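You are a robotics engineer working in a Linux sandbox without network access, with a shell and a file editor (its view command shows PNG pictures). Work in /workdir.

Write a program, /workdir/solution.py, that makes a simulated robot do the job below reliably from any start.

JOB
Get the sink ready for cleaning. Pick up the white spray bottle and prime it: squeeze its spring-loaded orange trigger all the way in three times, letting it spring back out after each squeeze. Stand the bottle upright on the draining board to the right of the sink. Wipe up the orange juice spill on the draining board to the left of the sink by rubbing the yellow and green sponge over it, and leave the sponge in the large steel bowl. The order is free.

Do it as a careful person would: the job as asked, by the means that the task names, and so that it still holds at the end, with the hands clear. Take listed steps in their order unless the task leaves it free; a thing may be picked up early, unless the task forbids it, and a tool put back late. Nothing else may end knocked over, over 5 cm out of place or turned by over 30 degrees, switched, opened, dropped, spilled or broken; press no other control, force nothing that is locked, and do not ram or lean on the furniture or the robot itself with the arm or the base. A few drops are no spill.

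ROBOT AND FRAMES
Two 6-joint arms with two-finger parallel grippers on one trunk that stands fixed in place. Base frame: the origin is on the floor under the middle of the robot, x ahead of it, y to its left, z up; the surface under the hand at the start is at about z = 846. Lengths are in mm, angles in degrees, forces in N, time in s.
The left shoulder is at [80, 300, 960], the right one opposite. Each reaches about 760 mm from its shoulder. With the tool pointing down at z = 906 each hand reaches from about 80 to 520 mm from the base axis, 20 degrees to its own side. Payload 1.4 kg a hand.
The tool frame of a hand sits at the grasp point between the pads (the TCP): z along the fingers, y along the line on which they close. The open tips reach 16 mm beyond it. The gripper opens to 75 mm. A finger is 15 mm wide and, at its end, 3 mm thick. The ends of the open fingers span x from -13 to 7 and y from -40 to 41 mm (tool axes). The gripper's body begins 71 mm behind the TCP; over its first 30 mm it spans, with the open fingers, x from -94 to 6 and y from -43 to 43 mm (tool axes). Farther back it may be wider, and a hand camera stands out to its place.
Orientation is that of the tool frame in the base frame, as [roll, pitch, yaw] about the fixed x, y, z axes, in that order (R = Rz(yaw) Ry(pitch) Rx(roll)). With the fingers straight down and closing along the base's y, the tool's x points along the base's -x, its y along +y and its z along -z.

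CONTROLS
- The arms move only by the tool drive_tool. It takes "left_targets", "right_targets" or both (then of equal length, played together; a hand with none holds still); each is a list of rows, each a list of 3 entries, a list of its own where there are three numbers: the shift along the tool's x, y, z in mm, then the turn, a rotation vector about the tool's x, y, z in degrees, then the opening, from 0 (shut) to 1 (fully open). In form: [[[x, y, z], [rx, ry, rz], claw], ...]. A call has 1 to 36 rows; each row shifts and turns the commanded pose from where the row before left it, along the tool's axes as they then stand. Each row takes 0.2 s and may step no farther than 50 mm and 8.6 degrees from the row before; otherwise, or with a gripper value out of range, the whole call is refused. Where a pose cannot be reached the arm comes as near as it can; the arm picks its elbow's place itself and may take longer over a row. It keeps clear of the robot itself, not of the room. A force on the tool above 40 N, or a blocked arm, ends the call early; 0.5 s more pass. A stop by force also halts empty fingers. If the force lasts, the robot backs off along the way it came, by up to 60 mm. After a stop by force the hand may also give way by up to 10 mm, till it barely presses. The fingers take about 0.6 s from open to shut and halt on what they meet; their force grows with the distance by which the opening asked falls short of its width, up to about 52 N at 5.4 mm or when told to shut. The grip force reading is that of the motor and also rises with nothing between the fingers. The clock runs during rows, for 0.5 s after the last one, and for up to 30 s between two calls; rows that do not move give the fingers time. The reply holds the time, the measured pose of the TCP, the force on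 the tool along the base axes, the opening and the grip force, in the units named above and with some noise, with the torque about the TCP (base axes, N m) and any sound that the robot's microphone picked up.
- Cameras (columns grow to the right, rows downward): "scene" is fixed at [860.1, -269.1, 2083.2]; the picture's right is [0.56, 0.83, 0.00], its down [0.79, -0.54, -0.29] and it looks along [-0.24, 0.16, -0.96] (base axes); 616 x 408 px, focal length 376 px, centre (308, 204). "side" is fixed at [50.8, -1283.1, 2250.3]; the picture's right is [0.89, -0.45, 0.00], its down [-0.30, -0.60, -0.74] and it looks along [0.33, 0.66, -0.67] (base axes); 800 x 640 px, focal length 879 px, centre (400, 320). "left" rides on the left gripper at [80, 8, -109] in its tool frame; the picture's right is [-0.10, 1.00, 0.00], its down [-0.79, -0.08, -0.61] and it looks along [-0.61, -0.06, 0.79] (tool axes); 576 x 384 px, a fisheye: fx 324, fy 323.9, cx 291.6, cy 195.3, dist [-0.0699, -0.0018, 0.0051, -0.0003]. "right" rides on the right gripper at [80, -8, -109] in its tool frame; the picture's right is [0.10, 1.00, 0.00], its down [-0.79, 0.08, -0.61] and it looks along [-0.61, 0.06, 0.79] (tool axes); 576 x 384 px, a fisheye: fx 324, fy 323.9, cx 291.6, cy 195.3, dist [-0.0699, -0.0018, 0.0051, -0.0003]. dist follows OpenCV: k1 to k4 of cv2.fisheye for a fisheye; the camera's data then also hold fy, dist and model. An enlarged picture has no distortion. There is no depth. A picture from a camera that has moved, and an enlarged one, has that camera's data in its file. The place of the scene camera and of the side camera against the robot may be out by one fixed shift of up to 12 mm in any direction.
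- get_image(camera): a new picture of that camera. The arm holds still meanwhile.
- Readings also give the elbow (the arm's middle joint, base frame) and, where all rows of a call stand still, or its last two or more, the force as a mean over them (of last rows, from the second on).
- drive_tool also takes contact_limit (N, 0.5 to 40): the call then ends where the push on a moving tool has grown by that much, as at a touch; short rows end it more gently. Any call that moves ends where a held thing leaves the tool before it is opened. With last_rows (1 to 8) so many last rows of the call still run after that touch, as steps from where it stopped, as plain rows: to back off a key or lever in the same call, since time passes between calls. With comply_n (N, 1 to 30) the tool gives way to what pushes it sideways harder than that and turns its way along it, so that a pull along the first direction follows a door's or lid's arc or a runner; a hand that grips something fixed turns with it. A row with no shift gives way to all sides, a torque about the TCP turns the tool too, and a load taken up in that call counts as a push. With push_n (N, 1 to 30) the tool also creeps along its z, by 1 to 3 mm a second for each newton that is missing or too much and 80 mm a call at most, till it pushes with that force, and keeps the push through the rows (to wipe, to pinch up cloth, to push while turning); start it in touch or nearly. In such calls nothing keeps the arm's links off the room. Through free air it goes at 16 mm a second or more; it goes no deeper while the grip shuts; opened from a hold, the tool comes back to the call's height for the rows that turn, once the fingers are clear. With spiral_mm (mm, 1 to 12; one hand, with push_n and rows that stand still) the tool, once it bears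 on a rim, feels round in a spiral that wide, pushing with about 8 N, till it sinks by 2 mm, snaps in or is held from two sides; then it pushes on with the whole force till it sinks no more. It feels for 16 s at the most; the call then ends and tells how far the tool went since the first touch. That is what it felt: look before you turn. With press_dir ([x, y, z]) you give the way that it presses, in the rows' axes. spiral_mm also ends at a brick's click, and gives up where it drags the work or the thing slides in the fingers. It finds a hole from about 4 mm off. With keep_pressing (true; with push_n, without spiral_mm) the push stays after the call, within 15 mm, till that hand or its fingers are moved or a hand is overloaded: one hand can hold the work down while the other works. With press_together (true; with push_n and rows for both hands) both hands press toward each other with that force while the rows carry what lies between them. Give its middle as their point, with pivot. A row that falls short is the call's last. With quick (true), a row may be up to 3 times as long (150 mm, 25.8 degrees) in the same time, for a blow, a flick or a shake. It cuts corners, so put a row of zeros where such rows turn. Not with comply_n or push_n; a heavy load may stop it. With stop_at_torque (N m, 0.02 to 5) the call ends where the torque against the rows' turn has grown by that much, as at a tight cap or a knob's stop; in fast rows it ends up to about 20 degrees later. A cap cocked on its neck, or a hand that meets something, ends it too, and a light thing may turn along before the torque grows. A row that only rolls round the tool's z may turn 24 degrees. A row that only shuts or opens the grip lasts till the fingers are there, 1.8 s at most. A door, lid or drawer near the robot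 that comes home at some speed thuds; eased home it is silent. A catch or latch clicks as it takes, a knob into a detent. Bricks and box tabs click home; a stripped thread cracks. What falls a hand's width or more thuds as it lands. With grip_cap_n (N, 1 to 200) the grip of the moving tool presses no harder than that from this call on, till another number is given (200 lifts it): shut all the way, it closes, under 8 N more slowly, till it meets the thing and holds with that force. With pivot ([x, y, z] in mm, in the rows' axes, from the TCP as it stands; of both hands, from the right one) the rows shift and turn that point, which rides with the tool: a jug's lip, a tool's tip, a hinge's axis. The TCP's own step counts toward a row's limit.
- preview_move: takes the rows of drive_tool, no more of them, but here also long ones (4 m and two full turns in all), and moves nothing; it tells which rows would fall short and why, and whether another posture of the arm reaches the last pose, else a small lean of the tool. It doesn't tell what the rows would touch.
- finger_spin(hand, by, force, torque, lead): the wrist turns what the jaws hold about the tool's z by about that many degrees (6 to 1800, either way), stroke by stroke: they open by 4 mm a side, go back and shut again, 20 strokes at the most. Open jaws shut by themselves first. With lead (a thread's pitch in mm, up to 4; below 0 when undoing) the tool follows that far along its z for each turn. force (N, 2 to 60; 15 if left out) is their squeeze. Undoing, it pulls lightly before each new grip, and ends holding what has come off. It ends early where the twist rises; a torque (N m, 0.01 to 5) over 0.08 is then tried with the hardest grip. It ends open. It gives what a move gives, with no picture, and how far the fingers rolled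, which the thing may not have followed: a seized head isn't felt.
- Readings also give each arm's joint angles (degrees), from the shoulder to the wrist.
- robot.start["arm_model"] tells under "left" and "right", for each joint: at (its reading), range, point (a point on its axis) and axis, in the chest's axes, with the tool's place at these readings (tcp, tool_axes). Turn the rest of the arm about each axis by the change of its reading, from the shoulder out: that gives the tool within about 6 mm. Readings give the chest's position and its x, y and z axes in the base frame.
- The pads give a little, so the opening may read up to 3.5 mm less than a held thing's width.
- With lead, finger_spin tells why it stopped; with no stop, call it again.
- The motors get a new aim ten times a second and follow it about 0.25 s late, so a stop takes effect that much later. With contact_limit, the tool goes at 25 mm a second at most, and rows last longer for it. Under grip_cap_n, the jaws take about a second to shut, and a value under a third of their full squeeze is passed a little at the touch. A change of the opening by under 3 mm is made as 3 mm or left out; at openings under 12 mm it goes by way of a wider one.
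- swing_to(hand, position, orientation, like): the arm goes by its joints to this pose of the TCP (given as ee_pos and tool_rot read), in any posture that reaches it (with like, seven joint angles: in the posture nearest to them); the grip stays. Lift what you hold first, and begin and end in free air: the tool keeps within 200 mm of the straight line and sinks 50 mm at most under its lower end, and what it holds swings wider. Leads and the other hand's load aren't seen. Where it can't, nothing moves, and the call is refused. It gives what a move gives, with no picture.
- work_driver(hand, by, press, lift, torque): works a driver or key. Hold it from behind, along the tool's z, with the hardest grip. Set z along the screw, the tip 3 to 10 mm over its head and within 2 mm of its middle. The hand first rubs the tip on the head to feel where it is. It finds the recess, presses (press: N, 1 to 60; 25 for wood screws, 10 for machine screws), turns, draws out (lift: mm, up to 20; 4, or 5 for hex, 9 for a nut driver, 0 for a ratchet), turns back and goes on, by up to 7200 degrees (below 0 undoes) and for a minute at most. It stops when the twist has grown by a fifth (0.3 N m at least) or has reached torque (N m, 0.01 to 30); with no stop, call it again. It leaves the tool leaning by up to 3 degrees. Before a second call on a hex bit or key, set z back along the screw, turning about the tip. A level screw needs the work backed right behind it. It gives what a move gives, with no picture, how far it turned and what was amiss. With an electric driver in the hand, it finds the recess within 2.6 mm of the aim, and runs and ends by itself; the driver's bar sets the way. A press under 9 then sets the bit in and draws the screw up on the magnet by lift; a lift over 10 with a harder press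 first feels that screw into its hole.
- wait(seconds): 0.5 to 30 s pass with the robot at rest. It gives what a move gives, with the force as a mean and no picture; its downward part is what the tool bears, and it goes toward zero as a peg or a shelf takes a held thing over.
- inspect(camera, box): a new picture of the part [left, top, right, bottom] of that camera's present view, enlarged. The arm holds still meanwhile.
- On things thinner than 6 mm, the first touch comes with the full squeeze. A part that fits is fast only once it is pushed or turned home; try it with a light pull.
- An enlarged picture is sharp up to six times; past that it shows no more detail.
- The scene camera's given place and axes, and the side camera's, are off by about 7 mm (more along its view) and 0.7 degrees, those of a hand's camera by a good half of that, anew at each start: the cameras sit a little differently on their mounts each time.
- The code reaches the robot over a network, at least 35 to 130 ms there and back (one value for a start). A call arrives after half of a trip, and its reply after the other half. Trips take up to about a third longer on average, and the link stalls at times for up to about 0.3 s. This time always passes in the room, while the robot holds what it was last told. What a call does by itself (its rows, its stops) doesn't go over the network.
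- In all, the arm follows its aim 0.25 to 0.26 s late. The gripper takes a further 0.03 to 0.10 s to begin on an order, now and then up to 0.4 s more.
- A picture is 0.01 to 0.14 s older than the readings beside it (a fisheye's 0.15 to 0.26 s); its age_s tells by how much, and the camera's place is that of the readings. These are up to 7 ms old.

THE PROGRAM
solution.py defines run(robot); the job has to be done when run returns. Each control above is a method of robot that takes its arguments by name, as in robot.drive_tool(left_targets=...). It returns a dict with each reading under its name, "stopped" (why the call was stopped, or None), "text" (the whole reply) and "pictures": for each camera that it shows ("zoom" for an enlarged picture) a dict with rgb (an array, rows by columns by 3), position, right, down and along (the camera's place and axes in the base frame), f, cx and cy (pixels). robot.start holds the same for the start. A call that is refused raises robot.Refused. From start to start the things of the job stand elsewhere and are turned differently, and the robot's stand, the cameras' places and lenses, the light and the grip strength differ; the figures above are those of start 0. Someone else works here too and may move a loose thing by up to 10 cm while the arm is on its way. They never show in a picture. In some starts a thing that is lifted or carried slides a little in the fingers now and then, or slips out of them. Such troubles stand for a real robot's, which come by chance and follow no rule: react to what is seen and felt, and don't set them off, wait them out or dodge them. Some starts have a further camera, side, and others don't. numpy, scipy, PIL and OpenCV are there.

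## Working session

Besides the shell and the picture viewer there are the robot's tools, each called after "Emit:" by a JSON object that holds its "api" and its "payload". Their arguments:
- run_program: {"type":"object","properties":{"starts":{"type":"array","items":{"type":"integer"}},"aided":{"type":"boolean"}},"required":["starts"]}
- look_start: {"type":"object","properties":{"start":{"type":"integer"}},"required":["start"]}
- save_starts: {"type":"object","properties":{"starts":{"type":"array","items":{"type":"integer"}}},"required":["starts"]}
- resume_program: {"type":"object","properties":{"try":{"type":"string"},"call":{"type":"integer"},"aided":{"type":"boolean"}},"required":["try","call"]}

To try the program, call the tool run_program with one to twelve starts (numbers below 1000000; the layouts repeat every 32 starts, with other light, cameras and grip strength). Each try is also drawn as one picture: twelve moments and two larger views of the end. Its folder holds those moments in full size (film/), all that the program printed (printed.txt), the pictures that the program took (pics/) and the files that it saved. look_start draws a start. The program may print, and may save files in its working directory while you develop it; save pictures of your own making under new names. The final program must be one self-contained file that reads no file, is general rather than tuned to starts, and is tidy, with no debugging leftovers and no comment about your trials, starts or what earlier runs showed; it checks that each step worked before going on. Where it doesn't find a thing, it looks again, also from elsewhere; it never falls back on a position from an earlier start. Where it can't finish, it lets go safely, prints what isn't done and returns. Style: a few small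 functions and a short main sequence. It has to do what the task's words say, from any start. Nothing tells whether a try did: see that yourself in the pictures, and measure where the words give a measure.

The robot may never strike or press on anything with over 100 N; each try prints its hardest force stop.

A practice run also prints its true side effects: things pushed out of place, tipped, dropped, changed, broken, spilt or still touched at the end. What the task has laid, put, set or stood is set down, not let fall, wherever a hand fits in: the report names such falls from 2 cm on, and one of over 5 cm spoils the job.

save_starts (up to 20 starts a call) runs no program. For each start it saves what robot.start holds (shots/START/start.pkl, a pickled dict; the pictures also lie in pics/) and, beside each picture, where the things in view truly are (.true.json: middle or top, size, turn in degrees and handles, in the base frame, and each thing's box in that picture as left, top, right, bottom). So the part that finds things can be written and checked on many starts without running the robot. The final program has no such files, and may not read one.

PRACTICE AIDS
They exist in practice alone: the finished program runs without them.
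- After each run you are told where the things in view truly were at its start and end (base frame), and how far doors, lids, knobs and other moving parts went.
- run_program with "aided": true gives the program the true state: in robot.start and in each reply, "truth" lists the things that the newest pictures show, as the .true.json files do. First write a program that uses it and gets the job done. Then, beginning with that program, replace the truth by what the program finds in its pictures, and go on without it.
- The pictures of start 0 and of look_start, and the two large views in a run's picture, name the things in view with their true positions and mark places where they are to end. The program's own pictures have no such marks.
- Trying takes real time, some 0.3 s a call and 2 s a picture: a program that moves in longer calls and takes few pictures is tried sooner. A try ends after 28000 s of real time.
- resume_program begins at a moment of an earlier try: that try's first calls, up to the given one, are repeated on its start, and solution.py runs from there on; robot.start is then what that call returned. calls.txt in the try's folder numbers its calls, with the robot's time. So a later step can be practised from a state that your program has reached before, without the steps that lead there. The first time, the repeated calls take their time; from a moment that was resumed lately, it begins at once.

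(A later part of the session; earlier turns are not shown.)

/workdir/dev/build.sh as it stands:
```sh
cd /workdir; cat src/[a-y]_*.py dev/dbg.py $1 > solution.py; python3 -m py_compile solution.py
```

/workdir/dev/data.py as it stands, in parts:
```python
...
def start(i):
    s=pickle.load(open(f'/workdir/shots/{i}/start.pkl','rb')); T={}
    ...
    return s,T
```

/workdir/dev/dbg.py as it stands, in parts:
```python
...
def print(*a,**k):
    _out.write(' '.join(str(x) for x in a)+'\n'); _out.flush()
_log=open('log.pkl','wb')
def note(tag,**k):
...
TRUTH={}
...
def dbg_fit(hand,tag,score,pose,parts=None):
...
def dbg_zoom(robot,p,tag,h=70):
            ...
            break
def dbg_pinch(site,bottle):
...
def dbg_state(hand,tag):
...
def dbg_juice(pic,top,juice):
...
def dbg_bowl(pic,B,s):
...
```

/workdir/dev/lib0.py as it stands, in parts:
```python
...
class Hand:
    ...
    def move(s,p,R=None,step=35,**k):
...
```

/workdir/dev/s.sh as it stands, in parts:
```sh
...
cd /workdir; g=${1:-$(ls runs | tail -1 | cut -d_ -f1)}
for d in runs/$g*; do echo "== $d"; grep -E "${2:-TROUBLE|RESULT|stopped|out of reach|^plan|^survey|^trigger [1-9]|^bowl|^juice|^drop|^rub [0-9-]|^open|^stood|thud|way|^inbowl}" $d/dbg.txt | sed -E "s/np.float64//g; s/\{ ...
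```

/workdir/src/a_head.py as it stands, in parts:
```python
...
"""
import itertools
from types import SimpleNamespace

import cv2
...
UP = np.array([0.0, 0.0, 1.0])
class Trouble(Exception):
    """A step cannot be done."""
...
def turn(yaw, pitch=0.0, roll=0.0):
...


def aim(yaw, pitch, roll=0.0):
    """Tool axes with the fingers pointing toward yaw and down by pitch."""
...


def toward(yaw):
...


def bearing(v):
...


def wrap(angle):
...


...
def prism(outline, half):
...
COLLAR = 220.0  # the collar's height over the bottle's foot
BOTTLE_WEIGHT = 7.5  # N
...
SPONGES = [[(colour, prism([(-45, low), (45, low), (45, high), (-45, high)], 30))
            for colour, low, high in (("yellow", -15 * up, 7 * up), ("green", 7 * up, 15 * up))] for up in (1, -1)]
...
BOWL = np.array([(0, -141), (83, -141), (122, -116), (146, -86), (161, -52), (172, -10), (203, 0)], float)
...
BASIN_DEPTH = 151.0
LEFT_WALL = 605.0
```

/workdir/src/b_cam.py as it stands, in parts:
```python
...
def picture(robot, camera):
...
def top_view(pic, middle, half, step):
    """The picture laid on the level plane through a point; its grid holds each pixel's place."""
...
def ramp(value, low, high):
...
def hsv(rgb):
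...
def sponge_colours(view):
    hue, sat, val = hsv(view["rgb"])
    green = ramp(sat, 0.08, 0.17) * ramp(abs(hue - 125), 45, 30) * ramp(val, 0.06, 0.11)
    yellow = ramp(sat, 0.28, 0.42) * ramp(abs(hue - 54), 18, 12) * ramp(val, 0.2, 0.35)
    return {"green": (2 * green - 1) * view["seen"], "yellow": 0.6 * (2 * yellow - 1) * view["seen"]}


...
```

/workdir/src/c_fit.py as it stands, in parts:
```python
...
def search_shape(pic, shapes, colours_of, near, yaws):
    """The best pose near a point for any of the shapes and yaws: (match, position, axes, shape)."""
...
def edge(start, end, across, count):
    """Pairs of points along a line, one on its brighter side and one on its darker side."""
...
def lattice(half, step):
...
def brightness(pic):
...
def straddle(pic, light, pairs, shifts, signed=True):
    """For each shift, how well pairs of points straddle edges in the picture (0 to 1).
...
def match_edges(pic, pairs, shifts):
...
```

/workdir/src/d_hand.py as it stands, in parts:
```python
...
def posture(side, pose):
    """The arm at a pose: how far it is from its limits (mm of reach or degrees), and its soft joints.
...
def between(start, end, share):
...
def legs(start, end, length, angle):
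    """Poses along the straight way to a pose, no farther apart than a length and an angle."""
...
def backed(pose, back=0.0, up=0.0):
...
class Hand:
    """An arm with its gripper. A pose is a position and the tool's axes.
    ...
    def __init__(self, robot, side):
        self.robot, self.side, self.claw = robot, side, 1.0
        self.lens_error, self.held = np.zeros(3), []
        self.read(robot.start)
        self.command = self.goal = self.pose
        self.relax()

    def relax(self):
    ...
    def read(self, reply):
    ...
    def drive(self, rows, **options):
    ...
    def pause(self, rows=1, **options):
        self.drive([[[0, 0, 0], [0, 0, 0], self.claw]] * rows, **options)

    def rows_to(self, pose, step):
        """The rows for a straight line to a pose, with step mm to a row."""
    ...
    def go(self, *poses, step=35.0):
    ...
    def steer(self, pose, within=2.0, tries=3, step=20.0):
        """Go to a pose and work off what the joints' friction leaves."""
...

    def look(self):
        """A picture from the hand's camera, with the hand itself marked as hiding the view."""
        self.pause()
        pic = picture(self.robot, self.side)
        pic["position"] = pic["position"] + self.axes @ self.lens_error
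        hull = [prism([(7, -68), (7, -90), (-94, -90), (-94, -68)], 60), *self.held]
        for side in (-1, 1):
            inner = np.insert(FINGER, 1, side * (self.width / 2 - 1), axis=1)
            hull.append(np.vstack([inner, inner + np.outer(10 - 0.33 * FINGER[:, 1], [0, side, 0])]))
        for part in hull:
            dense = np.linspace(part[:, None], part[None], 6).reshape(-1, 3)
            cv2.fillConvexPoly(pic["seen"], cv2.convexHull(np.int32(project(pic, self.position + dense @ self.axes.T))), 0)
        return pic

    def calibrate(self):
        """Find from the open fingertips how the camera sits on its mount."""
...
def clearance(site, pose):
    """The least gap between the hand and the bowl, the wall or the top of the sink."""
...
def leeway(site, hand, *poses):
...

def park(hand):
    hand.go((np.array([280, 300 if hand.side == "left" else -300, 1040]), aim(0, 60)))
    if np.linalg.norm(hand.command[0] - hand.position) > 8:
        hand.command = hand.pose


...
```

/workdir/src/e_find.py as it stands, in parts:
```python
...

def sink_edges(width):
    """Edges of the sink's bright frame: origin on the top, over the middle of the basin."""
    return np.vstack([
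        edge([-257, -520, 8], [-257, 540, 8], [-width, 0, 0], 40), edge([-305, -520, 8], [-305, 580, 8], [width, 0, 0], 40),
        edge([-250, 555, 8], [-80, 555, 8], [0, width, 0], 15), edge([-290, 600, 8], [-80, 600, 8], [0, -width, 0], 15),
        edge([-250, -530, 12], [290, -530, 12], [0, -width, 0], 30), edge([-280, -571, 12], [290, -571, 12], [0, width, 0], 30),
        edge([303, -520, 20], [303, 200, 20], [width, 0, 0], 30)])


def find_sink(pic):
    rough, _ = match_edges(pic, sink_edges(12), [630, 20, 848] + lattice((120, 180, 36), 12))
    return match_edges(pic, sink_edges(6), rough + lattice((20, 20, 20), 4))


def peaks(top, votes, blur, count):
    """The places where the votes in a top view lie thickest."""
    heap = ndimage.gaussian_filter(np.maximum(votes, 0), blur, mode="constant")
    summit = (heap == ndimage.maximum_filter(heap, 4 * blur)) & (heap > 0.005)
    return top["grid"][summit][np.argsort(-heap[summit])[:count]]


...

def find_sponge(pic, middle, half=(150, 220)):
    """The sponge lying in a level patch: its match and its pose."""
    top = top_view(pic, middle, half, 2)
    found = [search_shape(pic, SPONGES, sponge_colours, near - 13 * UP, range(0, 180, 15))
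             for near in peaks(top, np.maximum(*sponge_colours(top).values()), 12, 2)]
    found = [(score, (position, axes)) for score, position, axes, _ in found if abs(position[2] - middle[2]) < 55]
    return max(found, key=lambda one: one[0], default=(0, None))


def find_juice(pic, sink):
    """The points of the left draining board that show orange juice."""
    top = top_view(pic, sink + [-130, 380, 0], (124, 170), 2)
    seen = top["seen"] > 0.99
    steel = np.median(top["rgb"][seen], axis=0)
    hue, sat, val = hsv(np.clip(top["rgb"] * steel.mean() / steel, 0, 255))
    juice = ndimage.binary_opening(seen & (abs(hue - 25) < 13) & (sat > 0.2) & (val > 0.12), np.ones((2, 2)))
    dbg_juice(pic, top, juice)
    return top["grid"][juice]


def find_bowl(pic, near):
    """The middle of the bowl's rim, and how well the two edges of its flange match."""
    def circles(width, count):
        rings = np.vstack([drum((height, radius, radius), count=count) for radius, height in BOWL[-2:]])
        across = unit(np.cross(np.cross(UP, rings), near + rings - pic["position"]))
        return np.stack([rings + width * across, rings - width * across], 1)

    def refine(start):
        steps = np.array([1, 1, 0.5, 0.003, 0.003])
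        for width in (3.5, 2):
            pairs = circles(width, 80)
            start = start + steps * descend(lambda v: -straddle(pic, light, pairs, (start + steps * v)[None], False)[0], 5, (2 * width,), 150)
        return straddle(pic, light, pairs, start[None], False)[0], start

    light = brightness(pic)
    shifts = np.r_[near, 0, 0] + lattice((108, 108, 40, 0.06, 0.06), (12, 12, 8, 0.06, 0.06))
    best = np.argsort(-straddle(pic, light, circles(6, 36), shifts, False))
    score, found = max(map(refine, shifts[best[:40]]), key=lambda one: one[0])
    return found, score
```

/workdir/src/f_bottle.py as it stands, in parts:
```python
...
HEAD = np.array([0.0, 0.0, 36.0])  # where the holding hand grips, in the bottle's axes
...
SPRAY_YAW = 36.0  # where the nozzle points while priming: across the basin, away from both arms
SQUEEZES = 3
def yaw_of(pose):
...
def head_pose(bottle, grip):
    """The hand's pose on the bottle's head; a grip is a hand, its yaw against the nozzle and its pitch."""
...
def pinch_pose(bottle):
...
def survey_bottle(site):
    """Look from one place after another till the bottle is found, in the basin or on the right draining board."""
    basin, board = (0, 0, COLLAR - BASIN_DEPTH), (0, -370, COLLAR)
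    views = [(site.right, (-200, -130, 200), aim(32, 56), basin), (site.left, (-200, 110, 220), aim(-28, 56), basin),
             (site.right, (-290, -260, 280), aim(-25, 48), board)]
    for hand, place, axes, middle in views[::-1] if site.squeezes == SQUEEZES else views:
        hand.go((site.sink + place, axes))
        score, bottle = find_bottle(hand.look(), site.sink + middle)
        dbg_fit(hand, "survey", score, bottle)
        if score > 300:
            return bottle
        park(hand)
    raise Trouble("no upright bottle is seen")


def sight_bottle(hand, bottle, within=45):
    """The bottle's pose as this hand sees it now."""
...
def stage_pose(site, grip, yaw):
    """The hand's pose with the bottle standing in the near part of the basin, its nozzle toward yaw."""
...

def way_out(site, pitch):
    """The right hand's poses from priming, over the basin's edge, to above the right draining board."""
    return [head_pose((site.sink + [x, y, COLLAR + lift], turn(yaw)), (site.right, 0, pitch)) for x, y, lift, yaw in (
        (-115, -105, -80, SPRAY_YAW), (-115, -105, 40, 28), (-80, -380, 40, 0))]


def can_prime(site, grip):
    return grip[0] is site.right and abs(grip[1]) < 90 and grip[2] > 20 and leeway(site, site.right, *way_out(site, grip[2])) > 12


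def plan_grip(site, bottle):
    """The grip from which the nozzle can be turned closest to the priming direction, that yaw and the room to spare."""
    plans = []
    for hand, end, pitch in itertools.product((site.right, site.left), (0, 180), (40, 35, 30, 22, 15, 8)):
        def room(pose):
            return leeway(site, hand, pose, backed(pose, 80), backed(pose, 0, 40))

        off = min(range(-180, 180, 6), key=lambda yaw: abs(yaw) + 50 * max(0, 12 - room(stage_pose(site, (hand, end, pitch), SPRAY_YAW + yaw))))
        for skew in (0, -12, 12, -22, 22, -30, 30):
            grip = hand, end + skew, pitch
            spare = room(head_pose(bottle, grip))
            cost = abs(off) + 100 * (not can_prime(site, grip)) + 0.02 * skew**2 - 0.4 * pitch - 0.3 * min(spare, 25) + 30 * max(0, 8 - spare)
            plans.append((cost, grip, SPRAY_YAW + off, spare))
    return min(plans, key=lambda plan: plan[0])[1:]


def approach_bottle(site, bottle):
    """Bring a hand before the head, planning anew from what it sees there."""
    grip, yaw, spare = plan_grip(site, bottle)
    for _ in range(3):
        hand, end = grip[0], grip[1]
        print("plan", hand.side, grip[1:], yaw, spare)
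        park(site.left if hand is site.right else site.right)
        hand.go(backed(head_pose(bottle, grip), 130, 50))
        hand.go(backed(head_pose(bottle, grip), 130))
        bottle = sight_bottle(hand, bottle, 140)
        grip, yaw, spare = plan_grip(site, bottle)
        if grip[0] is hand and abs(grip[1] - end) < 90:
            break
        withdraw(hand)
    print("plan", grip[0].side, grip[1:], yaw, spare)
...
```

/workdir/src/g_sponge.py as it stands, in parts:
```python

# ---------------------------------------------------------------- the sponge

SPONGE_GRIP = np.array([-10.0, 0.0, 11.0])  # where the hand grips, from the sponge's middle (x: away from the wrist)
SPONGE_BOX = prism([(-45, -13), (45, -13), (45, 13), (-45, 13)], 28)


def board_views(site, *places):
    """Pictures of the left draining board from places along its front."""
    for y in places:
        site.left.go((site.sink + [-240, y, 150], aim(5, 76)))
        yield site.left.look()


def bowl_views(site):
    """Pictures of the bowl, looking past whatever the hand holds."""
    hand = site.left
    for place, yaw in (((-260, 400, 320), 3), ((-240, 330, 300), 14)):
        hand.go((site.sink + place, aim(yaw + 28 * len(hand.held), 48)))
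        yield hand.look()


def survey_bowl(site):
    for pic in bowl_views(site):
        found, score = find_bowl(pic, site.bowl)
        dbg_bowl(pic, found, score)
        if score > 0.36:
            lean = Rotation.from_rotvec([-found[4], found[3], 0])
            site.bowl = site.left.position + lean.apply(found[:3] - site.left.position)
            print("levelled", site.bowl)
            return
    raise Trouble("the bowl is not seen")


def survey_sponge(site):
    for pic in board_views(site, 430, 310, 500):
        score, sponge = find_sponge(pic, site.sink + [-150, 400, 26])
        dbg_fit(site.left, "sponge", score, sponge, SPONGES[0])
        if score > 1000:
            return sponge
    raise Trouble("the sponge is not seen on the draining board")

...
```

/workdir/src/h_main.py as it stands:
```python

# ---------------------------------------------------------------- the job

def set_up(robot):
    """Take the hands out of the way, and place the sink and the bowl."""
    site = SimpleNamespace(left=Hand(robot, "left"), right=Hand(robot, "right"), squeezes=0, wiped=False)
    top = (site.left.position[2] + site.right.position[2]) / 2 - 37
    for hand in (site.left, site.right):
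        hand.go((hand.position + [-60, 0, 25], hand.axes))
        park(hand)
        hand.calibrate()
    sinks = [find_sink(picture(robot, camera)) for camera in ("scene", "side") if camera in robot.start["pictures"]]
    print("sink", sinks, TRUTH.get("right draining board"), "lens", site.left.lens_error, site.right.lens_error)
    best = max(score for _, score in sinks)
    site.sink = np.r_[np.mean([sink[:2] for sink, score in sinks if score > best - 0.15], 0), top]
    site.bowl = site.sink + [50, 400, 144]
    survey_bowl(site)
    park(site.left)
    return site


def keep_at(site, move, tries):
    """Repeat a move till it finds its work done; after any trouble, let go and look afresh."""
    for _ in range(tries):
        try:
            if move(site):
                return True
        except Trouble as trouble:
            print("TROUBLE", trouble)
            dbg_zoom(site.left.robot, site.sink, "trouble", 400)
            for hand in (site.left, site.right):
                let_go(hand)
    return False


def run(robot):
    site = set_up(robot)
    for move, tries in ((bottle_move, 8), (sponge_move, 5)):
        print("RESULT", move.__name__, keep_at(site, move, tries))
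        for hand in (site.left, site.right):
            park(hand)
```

```bash
cd /workdir; cp -r src /tmp/src_015; python3 - <<'E'
def sub(p,a,b,n=1):
    s=open(p).read(); assert s.count(a)>=1,(p,a); open(p,'w').write(s.replace(a,b))
def tail(p,start,new):
    s=open(p).read(); i=s.index(start); open(p,'w').write(s[:i]+new)
sub('src/a_head.py','import itertools\n','import itertools\nfrom contextlib import suppress\n')
sub('src/a_head.py','LEFT_WALL = 605.0','LEFT_WALL = 605.0\nBOWL_RIM = 145.0')
sub('src/b_cam.py','ramp(sat, 0.08, 0.17)','ramp(sat, 0.07, 0.15)')

# ---- hand
sub('src/d_hand.py','''        self.lens_error, self.held = np.zeros(3), []
''','''        self.lens_error, self.held, self.rest = np.zeros(3), [], None
''')
sub('src/d_hand.py','''        self.drive([[[0, 0, 0], [0, 0, 0], self.claw]] * rows, **options)
''','''        with suppress(Trouble):
            self.drive([[[0, 0, 0], [0, 0, 0], self.claw]] * rows, **options)
''')
sub('src/d_hand.py','''    def look(self):
''','''    def holds(self):
        return self.claw < 1 and self.width > 12 and self.squeeze > 2

    def look(self):
''')
tail('src/d_hand.py','def park(hand):','''def travel(site, hand, pose):
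    """Go to a pose, bending the way up and back as far as it takes to keep the hand clear."""
    middle = between(hand.goal, pose, 0.5)
    enough = min(20, leeway(site, hand, hand.goal, pose) - 3)

    def merit(via):
        room = leeway(site, hand, *legs(hand.goal, via, 30, 10), *legs(via, pose, 30, 10))
        return min(room, enough) - 0.01 * np.linalg.norm(via[0] - middle[0])

    hand.go(max(((middle[0] + [x, 0, z], middle[1]) for x in (0, -50, 50) for z in (0, 50, 100)), key=merit), pose)


def park_pose(hand):
    return np.array([280, 300 if hand.side == "left" else -300, 1040]), aim(0, 60)


def park(site, hand):
    if np.linalg.norm(hand.position - park_pose(hand)[0]) > 20:
        travel(site, hand, park_pose(hand))


def set_down(hand, pose):
    """Bring what the hand holds over a pose, lower it, ease its weight onto what lies below, and open."""
    hand.rest = pose
    hand.go(backed(pose, 0, max(30, hand.goal[0][2] - pose[0][2])), step=20)
    rows = hand.rows_to(backed(pose, 0, 30), 15) + hand.rows_to(pose, 6)
    hand.relax()
    hand.drive(rows + hand.rows_to(pose, 6))
    dbg_state(hand, "landed")
    hand.go((hand.position - 2 * UP, pose[1]), step=8)
    dbg_state(hand, "stood")
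    hand.grip(1)


def withdraw(site, hand):
    hand.relax()
    hand.held, hand.rest = [], None
    hand.go(backed(hand.goal, 80), step=25)
    hand.go(backed(hand.goal, 0, 35))
    park(site, hand)


def let_go(site, hand):
    """Put back whatever a hand still holds and take the hand away."""
    hand.pause()
    if hand.holds() and hand.rest:
        with suppress(Trouble):
            set_down(hand, hand.rest)
    hand.command = hand.goal = hand.pose
    hand.grip(1)
    if np.linalg.norm(hand.position - park_pose(hand)[0]) > 20:
        with suppress(Trouble):
            withdraw(site, hand)
''')

# ---- finding
s=open('src/e_find.py').read()
i=s.index('def sink_edges'); j=s.index('def peaks')
s=s[:i]+'''def sink_edges(width):
    """Edges of the sink's bright frame: origin on the top, over the middle of the basin."""
    return np.vstack([
        edge([-261, -520, 8], [-261, 540, 8], [-width, 0, 0], 40), edge([-309, -520, 8], [-309, 580, 8], [width, 0, 0], 40),
        edge([-250, 560, 8], [-80, 560, 8], [0, width, 0], 15), edge([-290, 605, 8], [-80, 605, 8], [0, -width, 0], 15),
        edge([-250, -525, 12], [290, -525, 12], [0, -width, 0], 30), edge([-280, -566, 12], [290, -566, 12], [0, width, 0], 30),
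        edge([299, -520, 20], [299, 200, 20], [width, 0, 0], 30)])


def find_sink(pics, top):
    """The middle of the basin at the height of the top, as the fixed cameras see it."""
    shifts = [630, 20, top] + lattice((120, 180, 12), 12)
    rough = shifts[np.argmax(sum(straddle(pic, brightness(pic), sink_edges(12), shifts) for pic in pics))]
    fine = [match_edges(pic, sink_edges(6), rough + lattice((20, 20, 20), 4))[0] for pic in pics]
    return np.r_[np.mean(fine, 0)[:2], top]


'''+s[j:]
i=s.index('def find_sponge'); j=s.index('def find_bowl')
s=s[:i]+'''def find_sponge(pic, middle, half=(150, 220)):
    """The sponge lying in a level patch: its match, its pose and its parts."""
    top = top_view(pic, middle, half, 2)
    found = [search_shape(pic, SPONGES, sponge_colours, near - 15 * UP, range(0, 180, 15))
             for near in peaks(top, np.maximum(*sponge_colours(top).values()), 12, 2)]
    found = [(score, (position, axes), parts) for score, position, axes, parts in found if abs(position[2] - middle[2]) < 55]
    return max(found, key=lambda one: one[0], default=(0, None, None))


def find_juice(pic, sink, bowl):
    """The points of the left draining board that show orange juice; the bowl's flank only mirrors it."""
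    top = top_view(pic, sink + [-130, 380, 0], (124, 170), 2)
    seen = (top["seen"] > 0.99) & (np.linalg.norm(top["grid"][..., :2] - bowl[:2], axis=2) > 165)
    hue, sat, val = hsv(top["rgb"])
    juice = ndimage.binary_opening(seen & (abs(hue - 25) < 13) & (sat > 0.2) & (val > 0.12), np.ones((2, 2)))
    dbg_juice(pic, top, juice)
    return top["grid"][juice]


'''+s[j:]
open('src/e_find.py','w').write(s)

# ---- bottle
p='src/f_bottle.py'
sub(p,'''        hand.go((site.sink + place, axes))
''','''        travel(site, hand, (site.sink + place, axes))
''')
sub(p,'''        park(hand)
    raise''','''        park(site, hand)
    raise''')
tail(p,'def way_out(site, pitch):','''def way_out(site, pitch):
    """The right hand's poses: priming, over the basin's edge, and with the bottle standing on the right draining board."""
    return [head_pose((site.sink + [x, y, COLLAR + lift], turn(yaw)), (site.right, 0, pitch)) for x, y, lift, yaw in (
        (-115, -105, -75, SPRAY_YAW), (-120, -110, 40, 28), (-80, -380, 40, 0), (-80, -380, 0, 0))]


def can_prime(site, grip):
    return grip[0] is site.right and abs(grip[1]) < 90 and grip[2] > 20 and leeway(site, site.right, *way_out(site, grip[2])) > 12


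def plan_grip(site, bottle):
    """The grip from which the nozzle can be turned closest to the priming direction, that yaw and the room to spare."""
    plans = []
    for hand, end, pitch in itertools.product((site.right, site.left), (0, 180), (45, 40, 35, 30, 22, 15, 8)):
        def room(pose):
            return leeway(site, hand, pose, backed(pose, 45), backed(pose, 90), backed(pose, 0, 40))

        off = min(range(-180, 180, 6), key=lambda yaw: abs(yaw) + 50 * max(0, 12 - room(stage_pose(site, (hand, end, pitch), SPRAY_YAW + yaw))))
        handicap = abs(off) + 100 * (not can_prime(site, (hand, end, pitch))) - 0.4 * min(pitch, 80 - pitch)
        for skew in (0, -12, 12, -22, 22, -30, 30):
            grip = hand, end + skew, pitch
            spare = room(head_pose(bottle, grip))
            plans.append((handicap + 0.02 * skew**2 - 0.3 * min(spare, 25) + 30 * max(0, 8 - spare), grip, SPRAY_YAW + off, spare))
    return min(plans, key=lambda plan: plan[0])[1:]


def approach_bottle(site, bottle):
    """Bring a hand before the head, planning anew from what it sees there."""
    grip, yaw, spare = plan_grip(site, bottle)
    for _ in range(3):
        hand, end, pose = grip[0], grip[1], head_pose(bottle, grip)
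        dbg("plan", hand.side, grip[1:], yaw, spare)
        park(site, site.left if hand is site.right else site.right)
        back = max((130, 120, 110, 100, 90), key=lambda back: min(25, clearance(site, backed(pose, back))))
        travel(site, hand, backed(pose, back, 45))
        hand.go(backed(pose, back))
        bottle = sight_bottle(hand, bottle, 140)
        grip, yaw, spare = plan_grip(site, bottle)
        if grip[0] is hand and abs(grip[1] - end) < 90:
            break
        hand.go(backed(hand.goal, 0, 45))
    dbg("plan", grip[0].side, grip[1:], yaw, spare)
    if spare < -10 or grip[0] is not hand:
        raise Trouble("the bottle is out of reach")
    return bottle, grip, yaw


def take_bottle(bottle, grip):
    """Close a hand on the flat sides of the head."""
    hand = grip[0]
    for back in (85, 40):
        hand.steer(backed(head_pose(bottle, grip), back), within=5, tries=2)
        bottle = sight_bottle(hand, bottle, 30)
    hand.steer(head_pose(bottle, grip), within=4, tries=2)
    hand.steer(head_pose(sight_bottle(hand, bottle, 20), grip), tries=2)
    hand.grip(0, 12)
    if not 18 < hand.grip(0) < 29:
        raise Trouble("the fingers did not close on the bottle's head")
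    hand.rest = hand.goal


def lift_bottle(hand, stand, height):
    """Take up the bottle's weight and carry it to a height over a pose in which it would stand."""
    hand.force = BOTTLE_WEIGHT * UP
    hand.go(hand.goal, backed(hand.goal, 0, 35), backed(stand, 0, height), step=20)
    if not hand.holds():
        raise Trouble("the bottle slipped out of the fingers")
    hand.rest = stand


def prime(site):
    """Squeeze the trigger against the collar with the left hand, and let it spring back each time."""
    hand, bottle = site.left, (site.right.position - HEAD, turn(SPRAY_YAW))
    travel(site, hand, backed(pinch_pose(bottle), 110, 60))
    hand.go(backed(pinch_pose(bottle), 110, 10))
    for back, within in ((55, 70), (25, 25), (0, 20)):
        bottle = sight_bottle(hand, bottle, within)
        hand.steer(backed(pinch_pose(bottle), back), within=3)
    dbg_pinch(site, bottle)
    while site.squeezes < SQUEEZES:
        width = hand.grip(0, 35)
        full = "click" in hand.reply["text"] or 41 < width < 52
        dbg_pinch(site, bottle)
        hand.grip(1)
        hand.pause(2)
        if not full:
            raise Trouble("the trigger did not go all the way in")
        site.squeezes += 1
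    withdraw(site, hand)


def bottle_move(site):
    """One move with the bottle: turn it in the basin, or prime it and stand it on the board. True if it is there."""
    bottle = survey_bottle(site)
    off = bottle[0] - site.sink - [0, -385, COLLAR]
    if site.squeezes == SQUEEZES and np.all(abs(off) < [160, 110, 50]):
        return True
    bottle, grip, yaw = approach_bottle(site, bottle)
    hand = grip[0]
    take_bottle(bottle, grip)
    if can_prime(site, grip):
        spraying, *way, stand = way_out(site, grip[2])
        lift_bottle(hand, backed(spraying, 0, -76), 76)
        dbg_state(hand, "lifted")
        if site.squeezes < SQUEEZES:
            prime(site)
        hand.go(*way, step=20)
    else:
        stand = stage_pose(site, grip, yaw)
        lift_bottle(hand, stand, 40)
    dbg_state(hand, "over")
    set_down(hand, stand)
    withdraw(site, hand)
    return False
''')

# ---- sponge
open('src/g_sponge.py','w').write('''

# ---------------------------------------------------------------- the sponge

SPONGE_GRIP = np.array([-10.0, 0.0, 10.0])  # where the hand grips, from the sponge's middle (x: away from the wrist)
SPONGE_BOX = prism([(-45, -15), (45, -15), (45, 15), (-45, 15)], 28)


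def board_views(site, *places):
    """Pictures of the left draining board from places along its front."""
    for y in places:
        travel(site, site.left, (site.sink + [-240, y, 150], aim(5, 76)))
        yield site.left.look()


def bowl_views(site):
    """Pictures of the bowl, looking past whatever the hand holds."""
    hand = site.left
    for place, yaw in (((-250, 400, 320), 3), ((-240, 330, 300), 14)):
        hand.go((site.sink + place, aim(yaw + 28 * len(hand.held), 48)))
        yield hand.look()


def survey_bowl(site):
    """Place the bowl; its rim is level, so any lean that it shows is the hand's."""
    for pic in bowl_views(site):
        found, score = find_bowl(pic, site.bowl)
        dbg_bowl(pic, found, score)
        if score > 0.36:
            lean = Rotation.from_rotvec([-found[4], found[3], 0])
            site.bowl[:2] = (site.left.position + lean.apply(found[:3] - site.left.position))[:2]
            dbg("levelled", site.bowl)
            return
    raise Trouble("the bowl is not seen")


def survey_sponge(site):
    for pic in board_views(site, 430, 310, 500):
        score, sponge, parts = find_sponge(pic, site.sink + [-150, 400, 30])
        dbg_fit(site.left, "sponge", score, sponge, parts)
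        if score > 1500:
            return sponge, parts
    raise Trouble("the sponge is not seen on the draining board")


def survey_juice(site):
    return np.vstack([find_juice(pic, site.sink, site.bowl) for pic in board_views(site, 300, 440)])


def sponge_pose(sponge, yaw, pitch):
    """The hand's pose across the sponge, from that end which is nearer to a yaw."""
    yaw += wrap(2 * (yaw_of(sponge) - yaw)) / 2
    return sponge[0] + turn(yaw) @ SPONGE_GRIP, aim(yaw, pitch)


def take_sponge(site, sponge, parts):
    """Take the sponge by its long sides and raise it a little."""
    hand = site.left

    def merit(way):
        pose = sponge_pose(sponge, *way)
        return min(leeway(site, hand, pose, backed(pose, 35), backed(pose, 60, 25)), 15) - 0.3 * abs(way[1] - 54)

    way = max(itertools.product(yaw_of(sponge) + np.array([0, 180]), range(48, 85, 6)), key=merit)
    dbg("sponge way", way, merit(way))
    travel(site, hand, backed(sponge_pose(sponge, *way), 60, 25))
    for back in (35, 0):
        score, position, axes, _ = search_shape(hand.look(), [parts], sponge_colours, sponge[0], yaw_of(sponge) + np.array([-12, 0, 12]))
        dbg_fit(hand, "sponge", score, (position, axes), parts)
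        if score < 1500 or np.linalg.norm(position - sponge[0]) > 45:
            raise Trouble("the sponge is not where it was")
        sponge = position, axes
        hand.steer(backed(sponge_pose(sponge, *way), back), within=2.5, step=12)
    hand.grip(0.38)
    hand.rest = hand.goal
    hand.held = [(1.12 * SPONGE_BOX - SPONGE_GRIP) @ aim(0, way[1])]
    dbg_state(hand, "gripped")
    hand.go(backed(hand.goal, 0, 20), backed(hand.goal, 40, 40), step=20)
    if not hand.holds():
        raise Trouble("the sponge did not come with the fingers")


def rub(site, juice):
    """Press the sponge on the board, level as it lay, and rub it to and fro over the juice."""
    hand = site.left
    low, high = juice.min(0), juice.max(0)
    middle, reach = (low + high) / 2, np.maximum((high - low) / 2, 25)
    spots = [np.r_[middle[:2] + [x * (reach[0] - 10), y * reach[1]], hand.rest[0][2]]
             for x, y in ((-1, -1), (-1, 1), (0, -1), (0, 1), (1, -1), (1, 1), (0, -1), (0, 1), (-1, -1), (-1, 1))]

    def strokes(yaw):
        axes = turn(yaw - bearing(hand.rest[1][:, 2])) @ hand.rest[1]
        return [(spot + toward(yaw) * SPONGE_GRIP[0], axes) for spot in spots]

    yaw = max(range(-60, 61, 10), key=lambda yaw: leeway(site, hand, *strokes(yaw)))
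    poses = strokes(yaw)
    dbg("rub", yaw, leeway(site, hand, *poses))
    travel(site, hand, backed(poses[0], 20, 25))
    hand.go(poses[0], step=8)
    hand.force = -6 * UP
    hand.go(*poses, step=18)
    dbg_state(hand, "rub")
    hand.relax()
    hand.go(poses[-1], backed(poses[-1], 20, 20), backed(poses[-1], 40, 40), step=20)


def wipe(site):
    """Rub with the sponge till no juice is seen any more."""
    for _ in range(5):
        juice = survey_juice(site)
        if len(juice) < 5:
            site.wiped = site.rubbed
            return
        rub(site, juice)
        site.rubbed = True


def plan_drop(site):
    """The poses on the way into the bowl; at the last the sponge touches it and lies as low as may be."""
    hand = site.left
    radial = bearing(site.bowl - [60, 300, 0])
    touching = np.vstack([hand.held[0], prism([(7, 12), (-5, 15)], 40)])
    plans = []
    for yaw, pitch, roll, out in itertools.product(range(-40, 21, 10), range(30, 56, 5), range(-80, 81, 20), (-50, -25, 0, 25)):
        axes, spot = aim(radial + yaw, pitch, roll), out * toward(radial)
        points = spot + touching @ axes.T
        spot[2] = (np.interp(np.hypot(points[:, 0], points[:, 1]), *BOWL.T) - points[:, 2]).max()
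        pose = site.bowl + spot, axes
        way = [backed(pose, 100, 130), backed(pose, 40, 50), pose]
        sag = (spot + axes @ hand.held[0].mean(0))[2] - BOWL[0][1] - 15
        if sag < 45:
            plans.append((min(leeway(site, hand, *way), 15) - 0.5 * sag, way, (yaw, pitch, roll, out, sag)))
    dbg("drop", max(plans, key=lambda plan: plan[0])[::2])
    return max(plans, key=lambda plan: plan[0])[1]


def lay_sponge(site):
    hand = site.left
    survey_bowl(site)
    high, near, down = plan_drop(site)
    hand.go(high)
    hand.steer(near, within=5)
    hand.go(backed(down, 0, -25), step=8)
    hand.go(hand.pose)
    dbg_state(hand, "down")
    hand.grip(1)
    hand.held, hand.rest = [], None
    dbg_state(hand, "open")
    hand.go(near, high, step=20)
    hand.relax()


def sponge_in_bowl(site):
    for pic in bowl_views(site):
        top = top_view(pic, site.bowl + (BOWL[0][1] + 30) * UP, (130, 130), 2)
        area = 4 * np.sum(np.maximum(*sponge_colours(top).values()) > 0.3)
        dbg("inbowl", area); note("inbowl", pic=pic, im=top["rgb"][::-1, ::-1])
        if area > 1500:
            return True
    return False


def sponge_move(site):
    """Wipe the spill and lay the sponge in the bowl. True if it lies there."""
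    take_sponge(site, *survey_sponge(site))
    if not site.wiped:
        wipe(site)
    lay_sponge(site)
    return sponge_in_bowl(site)
''')
open('src/h_main.py','w').write('''

# ---------------------------------------------------------------- the job

def set_up(robot):
    """Take the hands out of the cameras' way and place the sink; the bowl is first looked for on its left board."""
    site = SimpleNamespace(left=Hand(robot, "left"), right=Hand(robot, "right"), squeezes=0, rubbed=False, wiped=False)
    top = (site.left.position[2] + site.right.position[2]) / 2 - 38
    for hand in (site.left, site.right):
        with suppress(Trouble):
            hand.go((hand.position + [-60, 0, 25], hand.axes), park_pose(hand))
        hand.calibrate()
    site.sink = find_sink([picture(robot, camera) for camera in ("scene", "side") if camera in robot.start["pictures"]], top)
    dbg("sink", site.sink, TRUTH.get("right draining board", {}).get("top"), "lens", site.left.lens_error, site.right.lens_error)
    site.bowl = site.sink + [50, 400, BOWL_RIM]
    return site


def bowl_move(site):
    survey_bowl(site)
    return True


def keep_at(site, move, tries):
    """Repeat a move till it finds its work done; after any trouble, let go and look afresh."""
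    for _ in range(tries):
        try:
            if move(site):
                for hand in (site.left, site.right):
                    park(site, hand)
                return True
        except Trouble as trouble:
            print(f"Trying again: {trouble}.")
            dbg_zoom(site.left.robot, site.sink, "trouble", 400)
            for hand in (site.left, site.right):
                let_go(site, hand)
    return False


def run(robot):
    site = set_up(robot)
    keep_at(site, bowl_move, 2)
    stood = keep_at(site, bottle_move, 9)
    laid = keep_at(site, sponge_move, 5)
    for done, step in ((site.squeezes == SQUEEZES, "priming the bottle"), (stood, "standing the bottle on the right draining board"),
                       (site.wiped, "wiping up the spill"), (laid, "leaving the sponge in the bowl")):
        if not done:
            print(f"Not done: {step}.")
''')
sub('dev/dbg.py',"_log=open('log.pkl','wb')","dbg=print\n_log=open('log.pkl','wb')")
sub('dev/s.sh','TROUBLE|RESULT','^Trying|^Not done')
E
sh dev/build.sh; python3 - <<'E'
import glob,numpy as np
exec(''.join(open(f).read() for f in sorted(glob.glob('/workdir/src/[a-f]_*.py'))))
for sx,sy in((605,-50),(605,100),(655,-50),(655,100)):
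    site=SimpleNamespace(left=SimpleNamespace(side='left'),right=SimpleNamespace(side='right'),sink=np.array([sx,sy,847.]),bowl=np.array([sx+70,sy+421,992.]))
    print(sx,sy,[(p,[round(leeway(site,site.right,w)) for w in way_out(site,p)]) for p in(22,30,35,40,45)])
    b=(way_out(site,40)[0][0]-HEAD,turn(36)); print('   pinch',[(round(posture('left',backed(pinch_pose(b),*x))[0]),round(clearance(site,backed(pinch_pose(b),*x)))) for x in((110,60),(110,10),(55,0),(0,0))])
E
```

```text
605 -50 [(22, [44, 62, 55, 55]), (30, [53, 53, 51, 57]), (35, [56, 44, 41, 51]), (40, [58, 35, 30, 42]), (45, [52, 25, 10, 32])]
   pinch [(43, 100), (37, 50), (44, 34), (49, 28)]
605 100 [(22, [57, 67, 68, 59]), (30, [67, 51, 54, 63]), (35, [69, 35, 44, 54]), (40, [60, 13, 35, 45]), (45, [50, -8, 24, 36])]
   pinch [(28, 100), (21, 50), (30, 34), (41, 28)]
655 -50 [(22, [51, 60, 57, 57]), (30, [53, 52, 40, 59]), (35, [55, 41, 19, 47]), (40, [57, 24, -1, 27]), (45, [48, 4, -22, 6])]
   pinch [(53, 100), (46, 50), (49, 34), (55, 28)]
655 100 [(22, [69, 61, 68, 71]), (30, [70, 27, 52, 62]), (35, [65, 6, 35, 52]), (40, [52, -15, 14, 41]), (45, [30, -36, -7, 21])]
   pinch [(34, 100), (33, 50), (39, 34), (43, 28)]
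```

Emit:
{"api": "run_program", "payload": {"starts": [0,1,4,5,7,8], "aided": true}}

```text
start 0: the program ran to its end; ended at 446 s after 305 calls; force stops 0; side effects: none; picture: runs/018_start0/film.png
truly, at the start (base frame, mm): spray bottle middle [551.0, 31.0, 832.0], turned 82.0 degrees; spray bottle trigger middle [545.0, -6.0, 922.0], turned to -0.0 degrees (shut 0.0, open 20.0); right draining board top [655.0, -385.0, 846.0], turned -90.0 degrees; sponge middle [442.0, 448.0, 864.0]; large steel bowl middle [725.0, 421.0, 919.0], turned -90.0 degrees; black cupboard door middle [371.0, 281.0, 473.0], turned to 0.0 degrees (shut 0.0, open 92.0); white cupboard door middle [371.0, -261.0, 473.0], turned to 0.0 degrees (shut 0.0, open 110.0); stop cock middle [253.0, 602.0, 1160.0], turned to 90.0 degrees (shut 0.0, open 90.0)
truly, at the end (base frame, mm): spray bottle middle [560.0, -373.0, 981.0], turned 179.0 degrees; spray bottle trigger middle [597.0, -374.0, 1072.0], turned to -0.0 degrees (shut 0.0, open 20.0); right draining board top [655.0, -385.0, 846.0], turned -90.0 degrees; sponge middle [456.0, 460.0, 863.0]; large steel bowl middle [725.0, 421.0, 919.0], turned -90.0 degrees; stop cock middle [253.0, 602.0, 1160.0], turned to 90.0 degrees (shut 0.0, open 90.0)
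truly, parts that move: spray bottle trigger turns from 0 (shut) to 20 (open) degrees: -0 at the start, -0 to 20 on the way, -0 at the end; black cupboard door turns from 0 (shut) to 92 (open) degrees: 0 at the start, 0 to 0 on the way, 0 at the end; white cupboard door turns from 0 (shut) to 110 (open) degrees: 0 at the start, 0 to 0 on the way, 0 at the end; stop cock turns from 0 (shut) to 90 (open) degrees: 90 at the start, 90 to 90 on the way, 90 at the end; tap lever turns from 0 (shut) to 90 (open) degrees: 0 at the start, 0 to 0 on the way, 0 at the end

start 1: the program ran to its end; ended at 532 s after 336 calls; force stops 0; side effects: none; picture: runs/018_start1/film.png
truly, at the start (base frame, mm): spray bottle middle [457.0, 8.0, 832.0], turned 90.0 degrees; spray bottle trigger middle [457.0, -28.0, 922.0], turned to -0.0 degrees (shut 0.0, open 20.0); right draining board top [605.0, -435.0, 846.0], turned -90.0 degrees; sponge middle [376.0, 363.0, 862.0]; large steel bowl middle [675.0, 371.0, 919.0], turned -90.0 degrees; stop cock middle [203.0, 552.0, 1160.0], turned to 90.0 degrees (shut 0.0, open 90.0); black cupboard door middle [321.0, 231.0, 473.0], turned to 0.0 degrees (shut 0.0, open 92.0); white cupboard door middle [321.0, -311.0, 473.0], turned to 0.0 degrees (shut 0.0, open 110.0)
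truly, at the end (base frame, mm): spray bottle middle [525.0, -420.0, 981.0], turned 178.0 degrees; spray bottle trigger middle [562.0, -421.0, 1072.0], turned to -0.0 degrees (shut 0.0, open 20.0); right draining board top [605.0, -435.0, 846.0], turned -90.0 degrees; sponge middle [372.0, 407.0, 864.0]; large steel bowl middle [675.0, 371.0, 919.0], turned -90.0 degrees; stop cock middle [203.0, 552.0, 1160.0], turned to 90.0 degrees (shut 0.0, open 90.0)
truly, parts that move: spray bottle trigger turns from 0 (shut) to 20 (open) degrees: -0 at the start, -0 to 20 on the way, -0 at the end; stop cock turns from 0 (shut) to 90 (open) degrees: 90 at the start, 90 to 90 on the way, 90 at the end; black cupboard door turns from 0 (shut) to 92 (open) degrees: 0 at the start, 0 to 0 on the way, 0 at the end; white cupboard door turns from 0 (shut) to 110 (open) degrees: 0 at the start, 0 to 0 on the way, 0 at the end; tap lever turns from 0 (shut) to 90 (open) degrees: 0 at the start, 0 to 0 on the way, 0 at the end

start 4: the program ran to its end; ended at 680 s after 375 calls; force stops 0; side effects: none; picture: runs/018_start4/film.png
truly, at the start (base frame, mm): spray bottle middle [692.0, 110.0, 832.0], turned -159.0 degrees; spray bottle trigger middle [726.0, 123.0, 922.0], turned to -0.0 degrees (shut 0.0, open 20.0); right draining board top [655.0, -335.0, 846.0], turned -90.0 degrees; sponge middle [435.0, 556.0, 863.0]; large steel bowl middle [710.0, 477.0, 919.0], turned 0.0 degrees; black cupboard door middle [371.0, 331.0, 473.0], turned to 0.0 degrees (shut 0.0, open 92.0); white cupboard door middle [371.0, -211.0, 473.0], turned to 0.0 degrees (shut 0.0, open 110.0)
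truly, at the end (base frame, mm): spray bottle middle [648.0, 126.0, 832.0], turned -179.0 degrees; spray bottle trigger middle [684.0, 126.0, 922.0], turned to -0.0 degrees (shut 0.0, open 20.0); right draining board top [655.0, -335.0, 846.0], turned -90.0 degrees; sponge middle [436.0, 568.0, 864.0]; large steel bowl middle [711.0, 477.0, 919.0], turned 0.0 degrees; stop cock middle [253.0, 652.0, 1160.0], turned to 90.0 degrees (shut 0.0, open 90.0)
truly, parts that move: spray bottle trigger turns from 0 (shut) to 20 (open) degrees: -0 at the start, -0 to -0 on the way, -0 at the end; black cupboard door turns from 0 (shut) to 92 (open) degrees: 0 at the start, 0 to 0 on the way, 0 at the end; white cupboard door turns from 0 (shut) to 110 (open) degrees: 0 at the start, 0 to 0 on the way, 0 at the end; stop cock turns from 0 (shut) to 90 (open) degrees: 90 at the start, 90 to 90 on the way, 90 at the end; tap lever turns from 0 (shut) to 90 (open) degrees: 0 at the start, 0 to 0 on the way, 0 at the end

start 5: the program ran to its end; ended at 566 s after 337 calls; force stops 0; side effects: none; picture: runs/018_start5/film.png
truly, at the start (base frame, mm): spray bottle middle [696.0, 38.0, 832.0], turned 55.0 degrees; spray bottle trigger middle [674.0, 8.0, 922.0], turned to -0.0 degrees (shut 0.0, open 20.0); right draining board top [655.0, -335.0, 846.0], turned -90.0 degrees; sponge middle [446.0, 470.0, 863.0]; large steel bowl middle [725.0, 471.0, 919.0], turned -90.0 degrees; black cupboard door middle [371.0, 331.0, 473.0], turned to 0.0 degrees (shut 0.0, open 92.0); white cupboard door middle [371.0, -211.0, 473.0], turned to 0.0 degrees (shut 0.0, open 110.0)
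truly, at the end (base frame, mm): spray bottle middle [583.0, -330.0, 981.0], turned 178.0 degrees; spray bottle trigger middle [620.0, -331.0, 1072.0], turned to -0.0 degrees (shut 0.0, open 20.0); right draining board top [655.0, -335.0, 846.0], turned -90.0 degrees; sponge middle [469.0, 374.0, 863.0]; large steel bowl middle [725.0, 471.0, 919.0], turned -90.0 degrees; stop cock middle [253.0, 652.0, 1160.0], turned to 90.0 degrees (shut 0.0, open 90.0)
truly, parts that move: spray bottle trigger turns from 0 (shut) to 20 (open) degrees: -0 at the start, -0 to 20 on the way, -0 at the end; black cupboard door turns from 0 (shut) to 92 (open) degrees: 0 at the start, 0 to 0 on the way, 0 at the end; white cupboard door turns from 0 (shut) to 110 (open) degrees: 0 at the start, 0 to 0 on the way, 0 at the end; stop cock turns from 0 (shut) to 90 (open) degrees: 90 at the start, 90 to 90 on the way, 90 at the end; tap lever turns from 0 (shut) to 90 (open) degrees: 0 at the start, 0 to 0 on the way, 0 at the end

start 7: the program ran to its end; ended at 497 s after 305 calls; force stops 0; side effects: none; picture: runs/018_start7/film.png
truly, at the start (base frame, mm): spray bottle middle [639.0, 94.0, 832.0], turned -21.0 degrees; spray bottle trigger middle [604.0, 107.0, 922.0], turned to -0.0 degrees (shut 0.0, open 20.0); right draining board top [605.0, -335.0, 846.0], turned -90.0 degrees; sponge middle [397.0, 567.0, 864.0]; large steel bowl middle [675.0, 471.0, 919.0], turned -90.0 degrees; black cupboard door middle [321.0, 331.0, 473.0], turned to 0.0 degrees (shut 0.0, open 92.0); white cupboard door middle [321.0, -211.0, 473.0], turned to 0.0 degrees (shut 0.0, open 110.0)
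truly, at the end (base frame, mm): spray bottle middle [529.0, -318.0, 981.0], turned 178.0 degrees; spray bottle trigger middle [565.0, -319.0, 1072.0], turned to -0.0 degrees (shut 0.0, open 20.0); right draining board top [605.0, -335.0, 846.0], turned -90.0 degrees; sponge middle [393.0, 591.0, 865.0]; large steel bowl middle [675.0, 471.0, 919.0], turned -90.0 degrees; stop cock middle [203.0, 652.0, 1160.0], turned to 90.0 degrees (shut 0.0, open 90.0)
truly, parts that move: spray bottle trigger turns from 0 (shut) to 20 (open) degrees: -0 at the start, -0 to 20 on the way, -0 at the end; black cupboard door turns from 0 (shut) to 92 (open) degrees: 0 at the start, 0 to 0 on the way, 0 at the end; white cupboard door turns from 0 (shut) to 110 (open) degrees: 0 at the start, 0 to 0 on the way, 0 at the end; stop cock turns from 0 (shut) to 90 (open) degrees: 90 at the start, 90 to 90 on the way, 90 at the end; tap lever turns from 0 (shut) to 90 (open) degrees: 0 at the start, 0 to 0 on the way, 0 at the end

start 8: the program ran to its end; ended at 489 s after 298 calls; force stops 0; side effects: none; picture: runs/018_start8/film.png
truly, at the start (base frame, mm): spray bottle middle [620.0, 104.0, 832.0], turned 28.0 degrees; spray bottle trigger middle [587.0, 87.0, 922.0], turned to -0.0 degrees (shut 0.0, open 20.0); right draining board top [655.0, -285.0, 846.0], turned -90.0 degrees; sponge middle [467.0, 526.0, 863.0]; large steel bowl middle [725.0, 521.0, 919.0], turned -90.0 degrees; black cupboard door middle [371.0, 381.0, 473.0], turned to 0.0 degrees (shut 0.0, open 92.0); white cupboard door middle [371.0, -161.0, 473.0], turned to 0.0 degrees (shut 0.0, open 110.0)
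truly, at the end (base frame, mm): spray bottle middle [572.0, -251.0, 981.0], turned -179.0 degrees; spray bottle trigger middle [608.0, -250.0, 1072.0], turned to -0.0 degrees (shut 0.0, open 20.0); right draining board top [655.0, -285.0, 846.0], turned -90.0 degrees; sponge middle [465.0, 531.0, 863.0]; large steel bowl middle [725.0, 521.0, 919.0], turned -90.0 degrees; stop cock middle [253.0, 702.0, 1160.0], turned to 90.0 degrees (shut 0.0, open 90.0)
truly, parts that move: spray bottle trigger turns from 0 (shut) to 20 (open) degrees: -0 at the start, -0 to 20 on the way, -0 at the end; black cupboard door turns from 0 (shut) to 92 (open) degrees: 0 at the start, 0 to 0 on the way, 0 at the end; white cupboard door turns from 0 (shut) to 110 (open) degrees: 0 at the start, 0 to 0 on the way, 0 at the end; stop cock turns from 0 (shut) to 90 (open) degrees: 90 at the start, 90 to 90 on the way, 90 at the end; tap lever turns from 0 (shut) to 90 (open) degrees: 0 at the start, 0 to 0 on the way, 0 at the end
```

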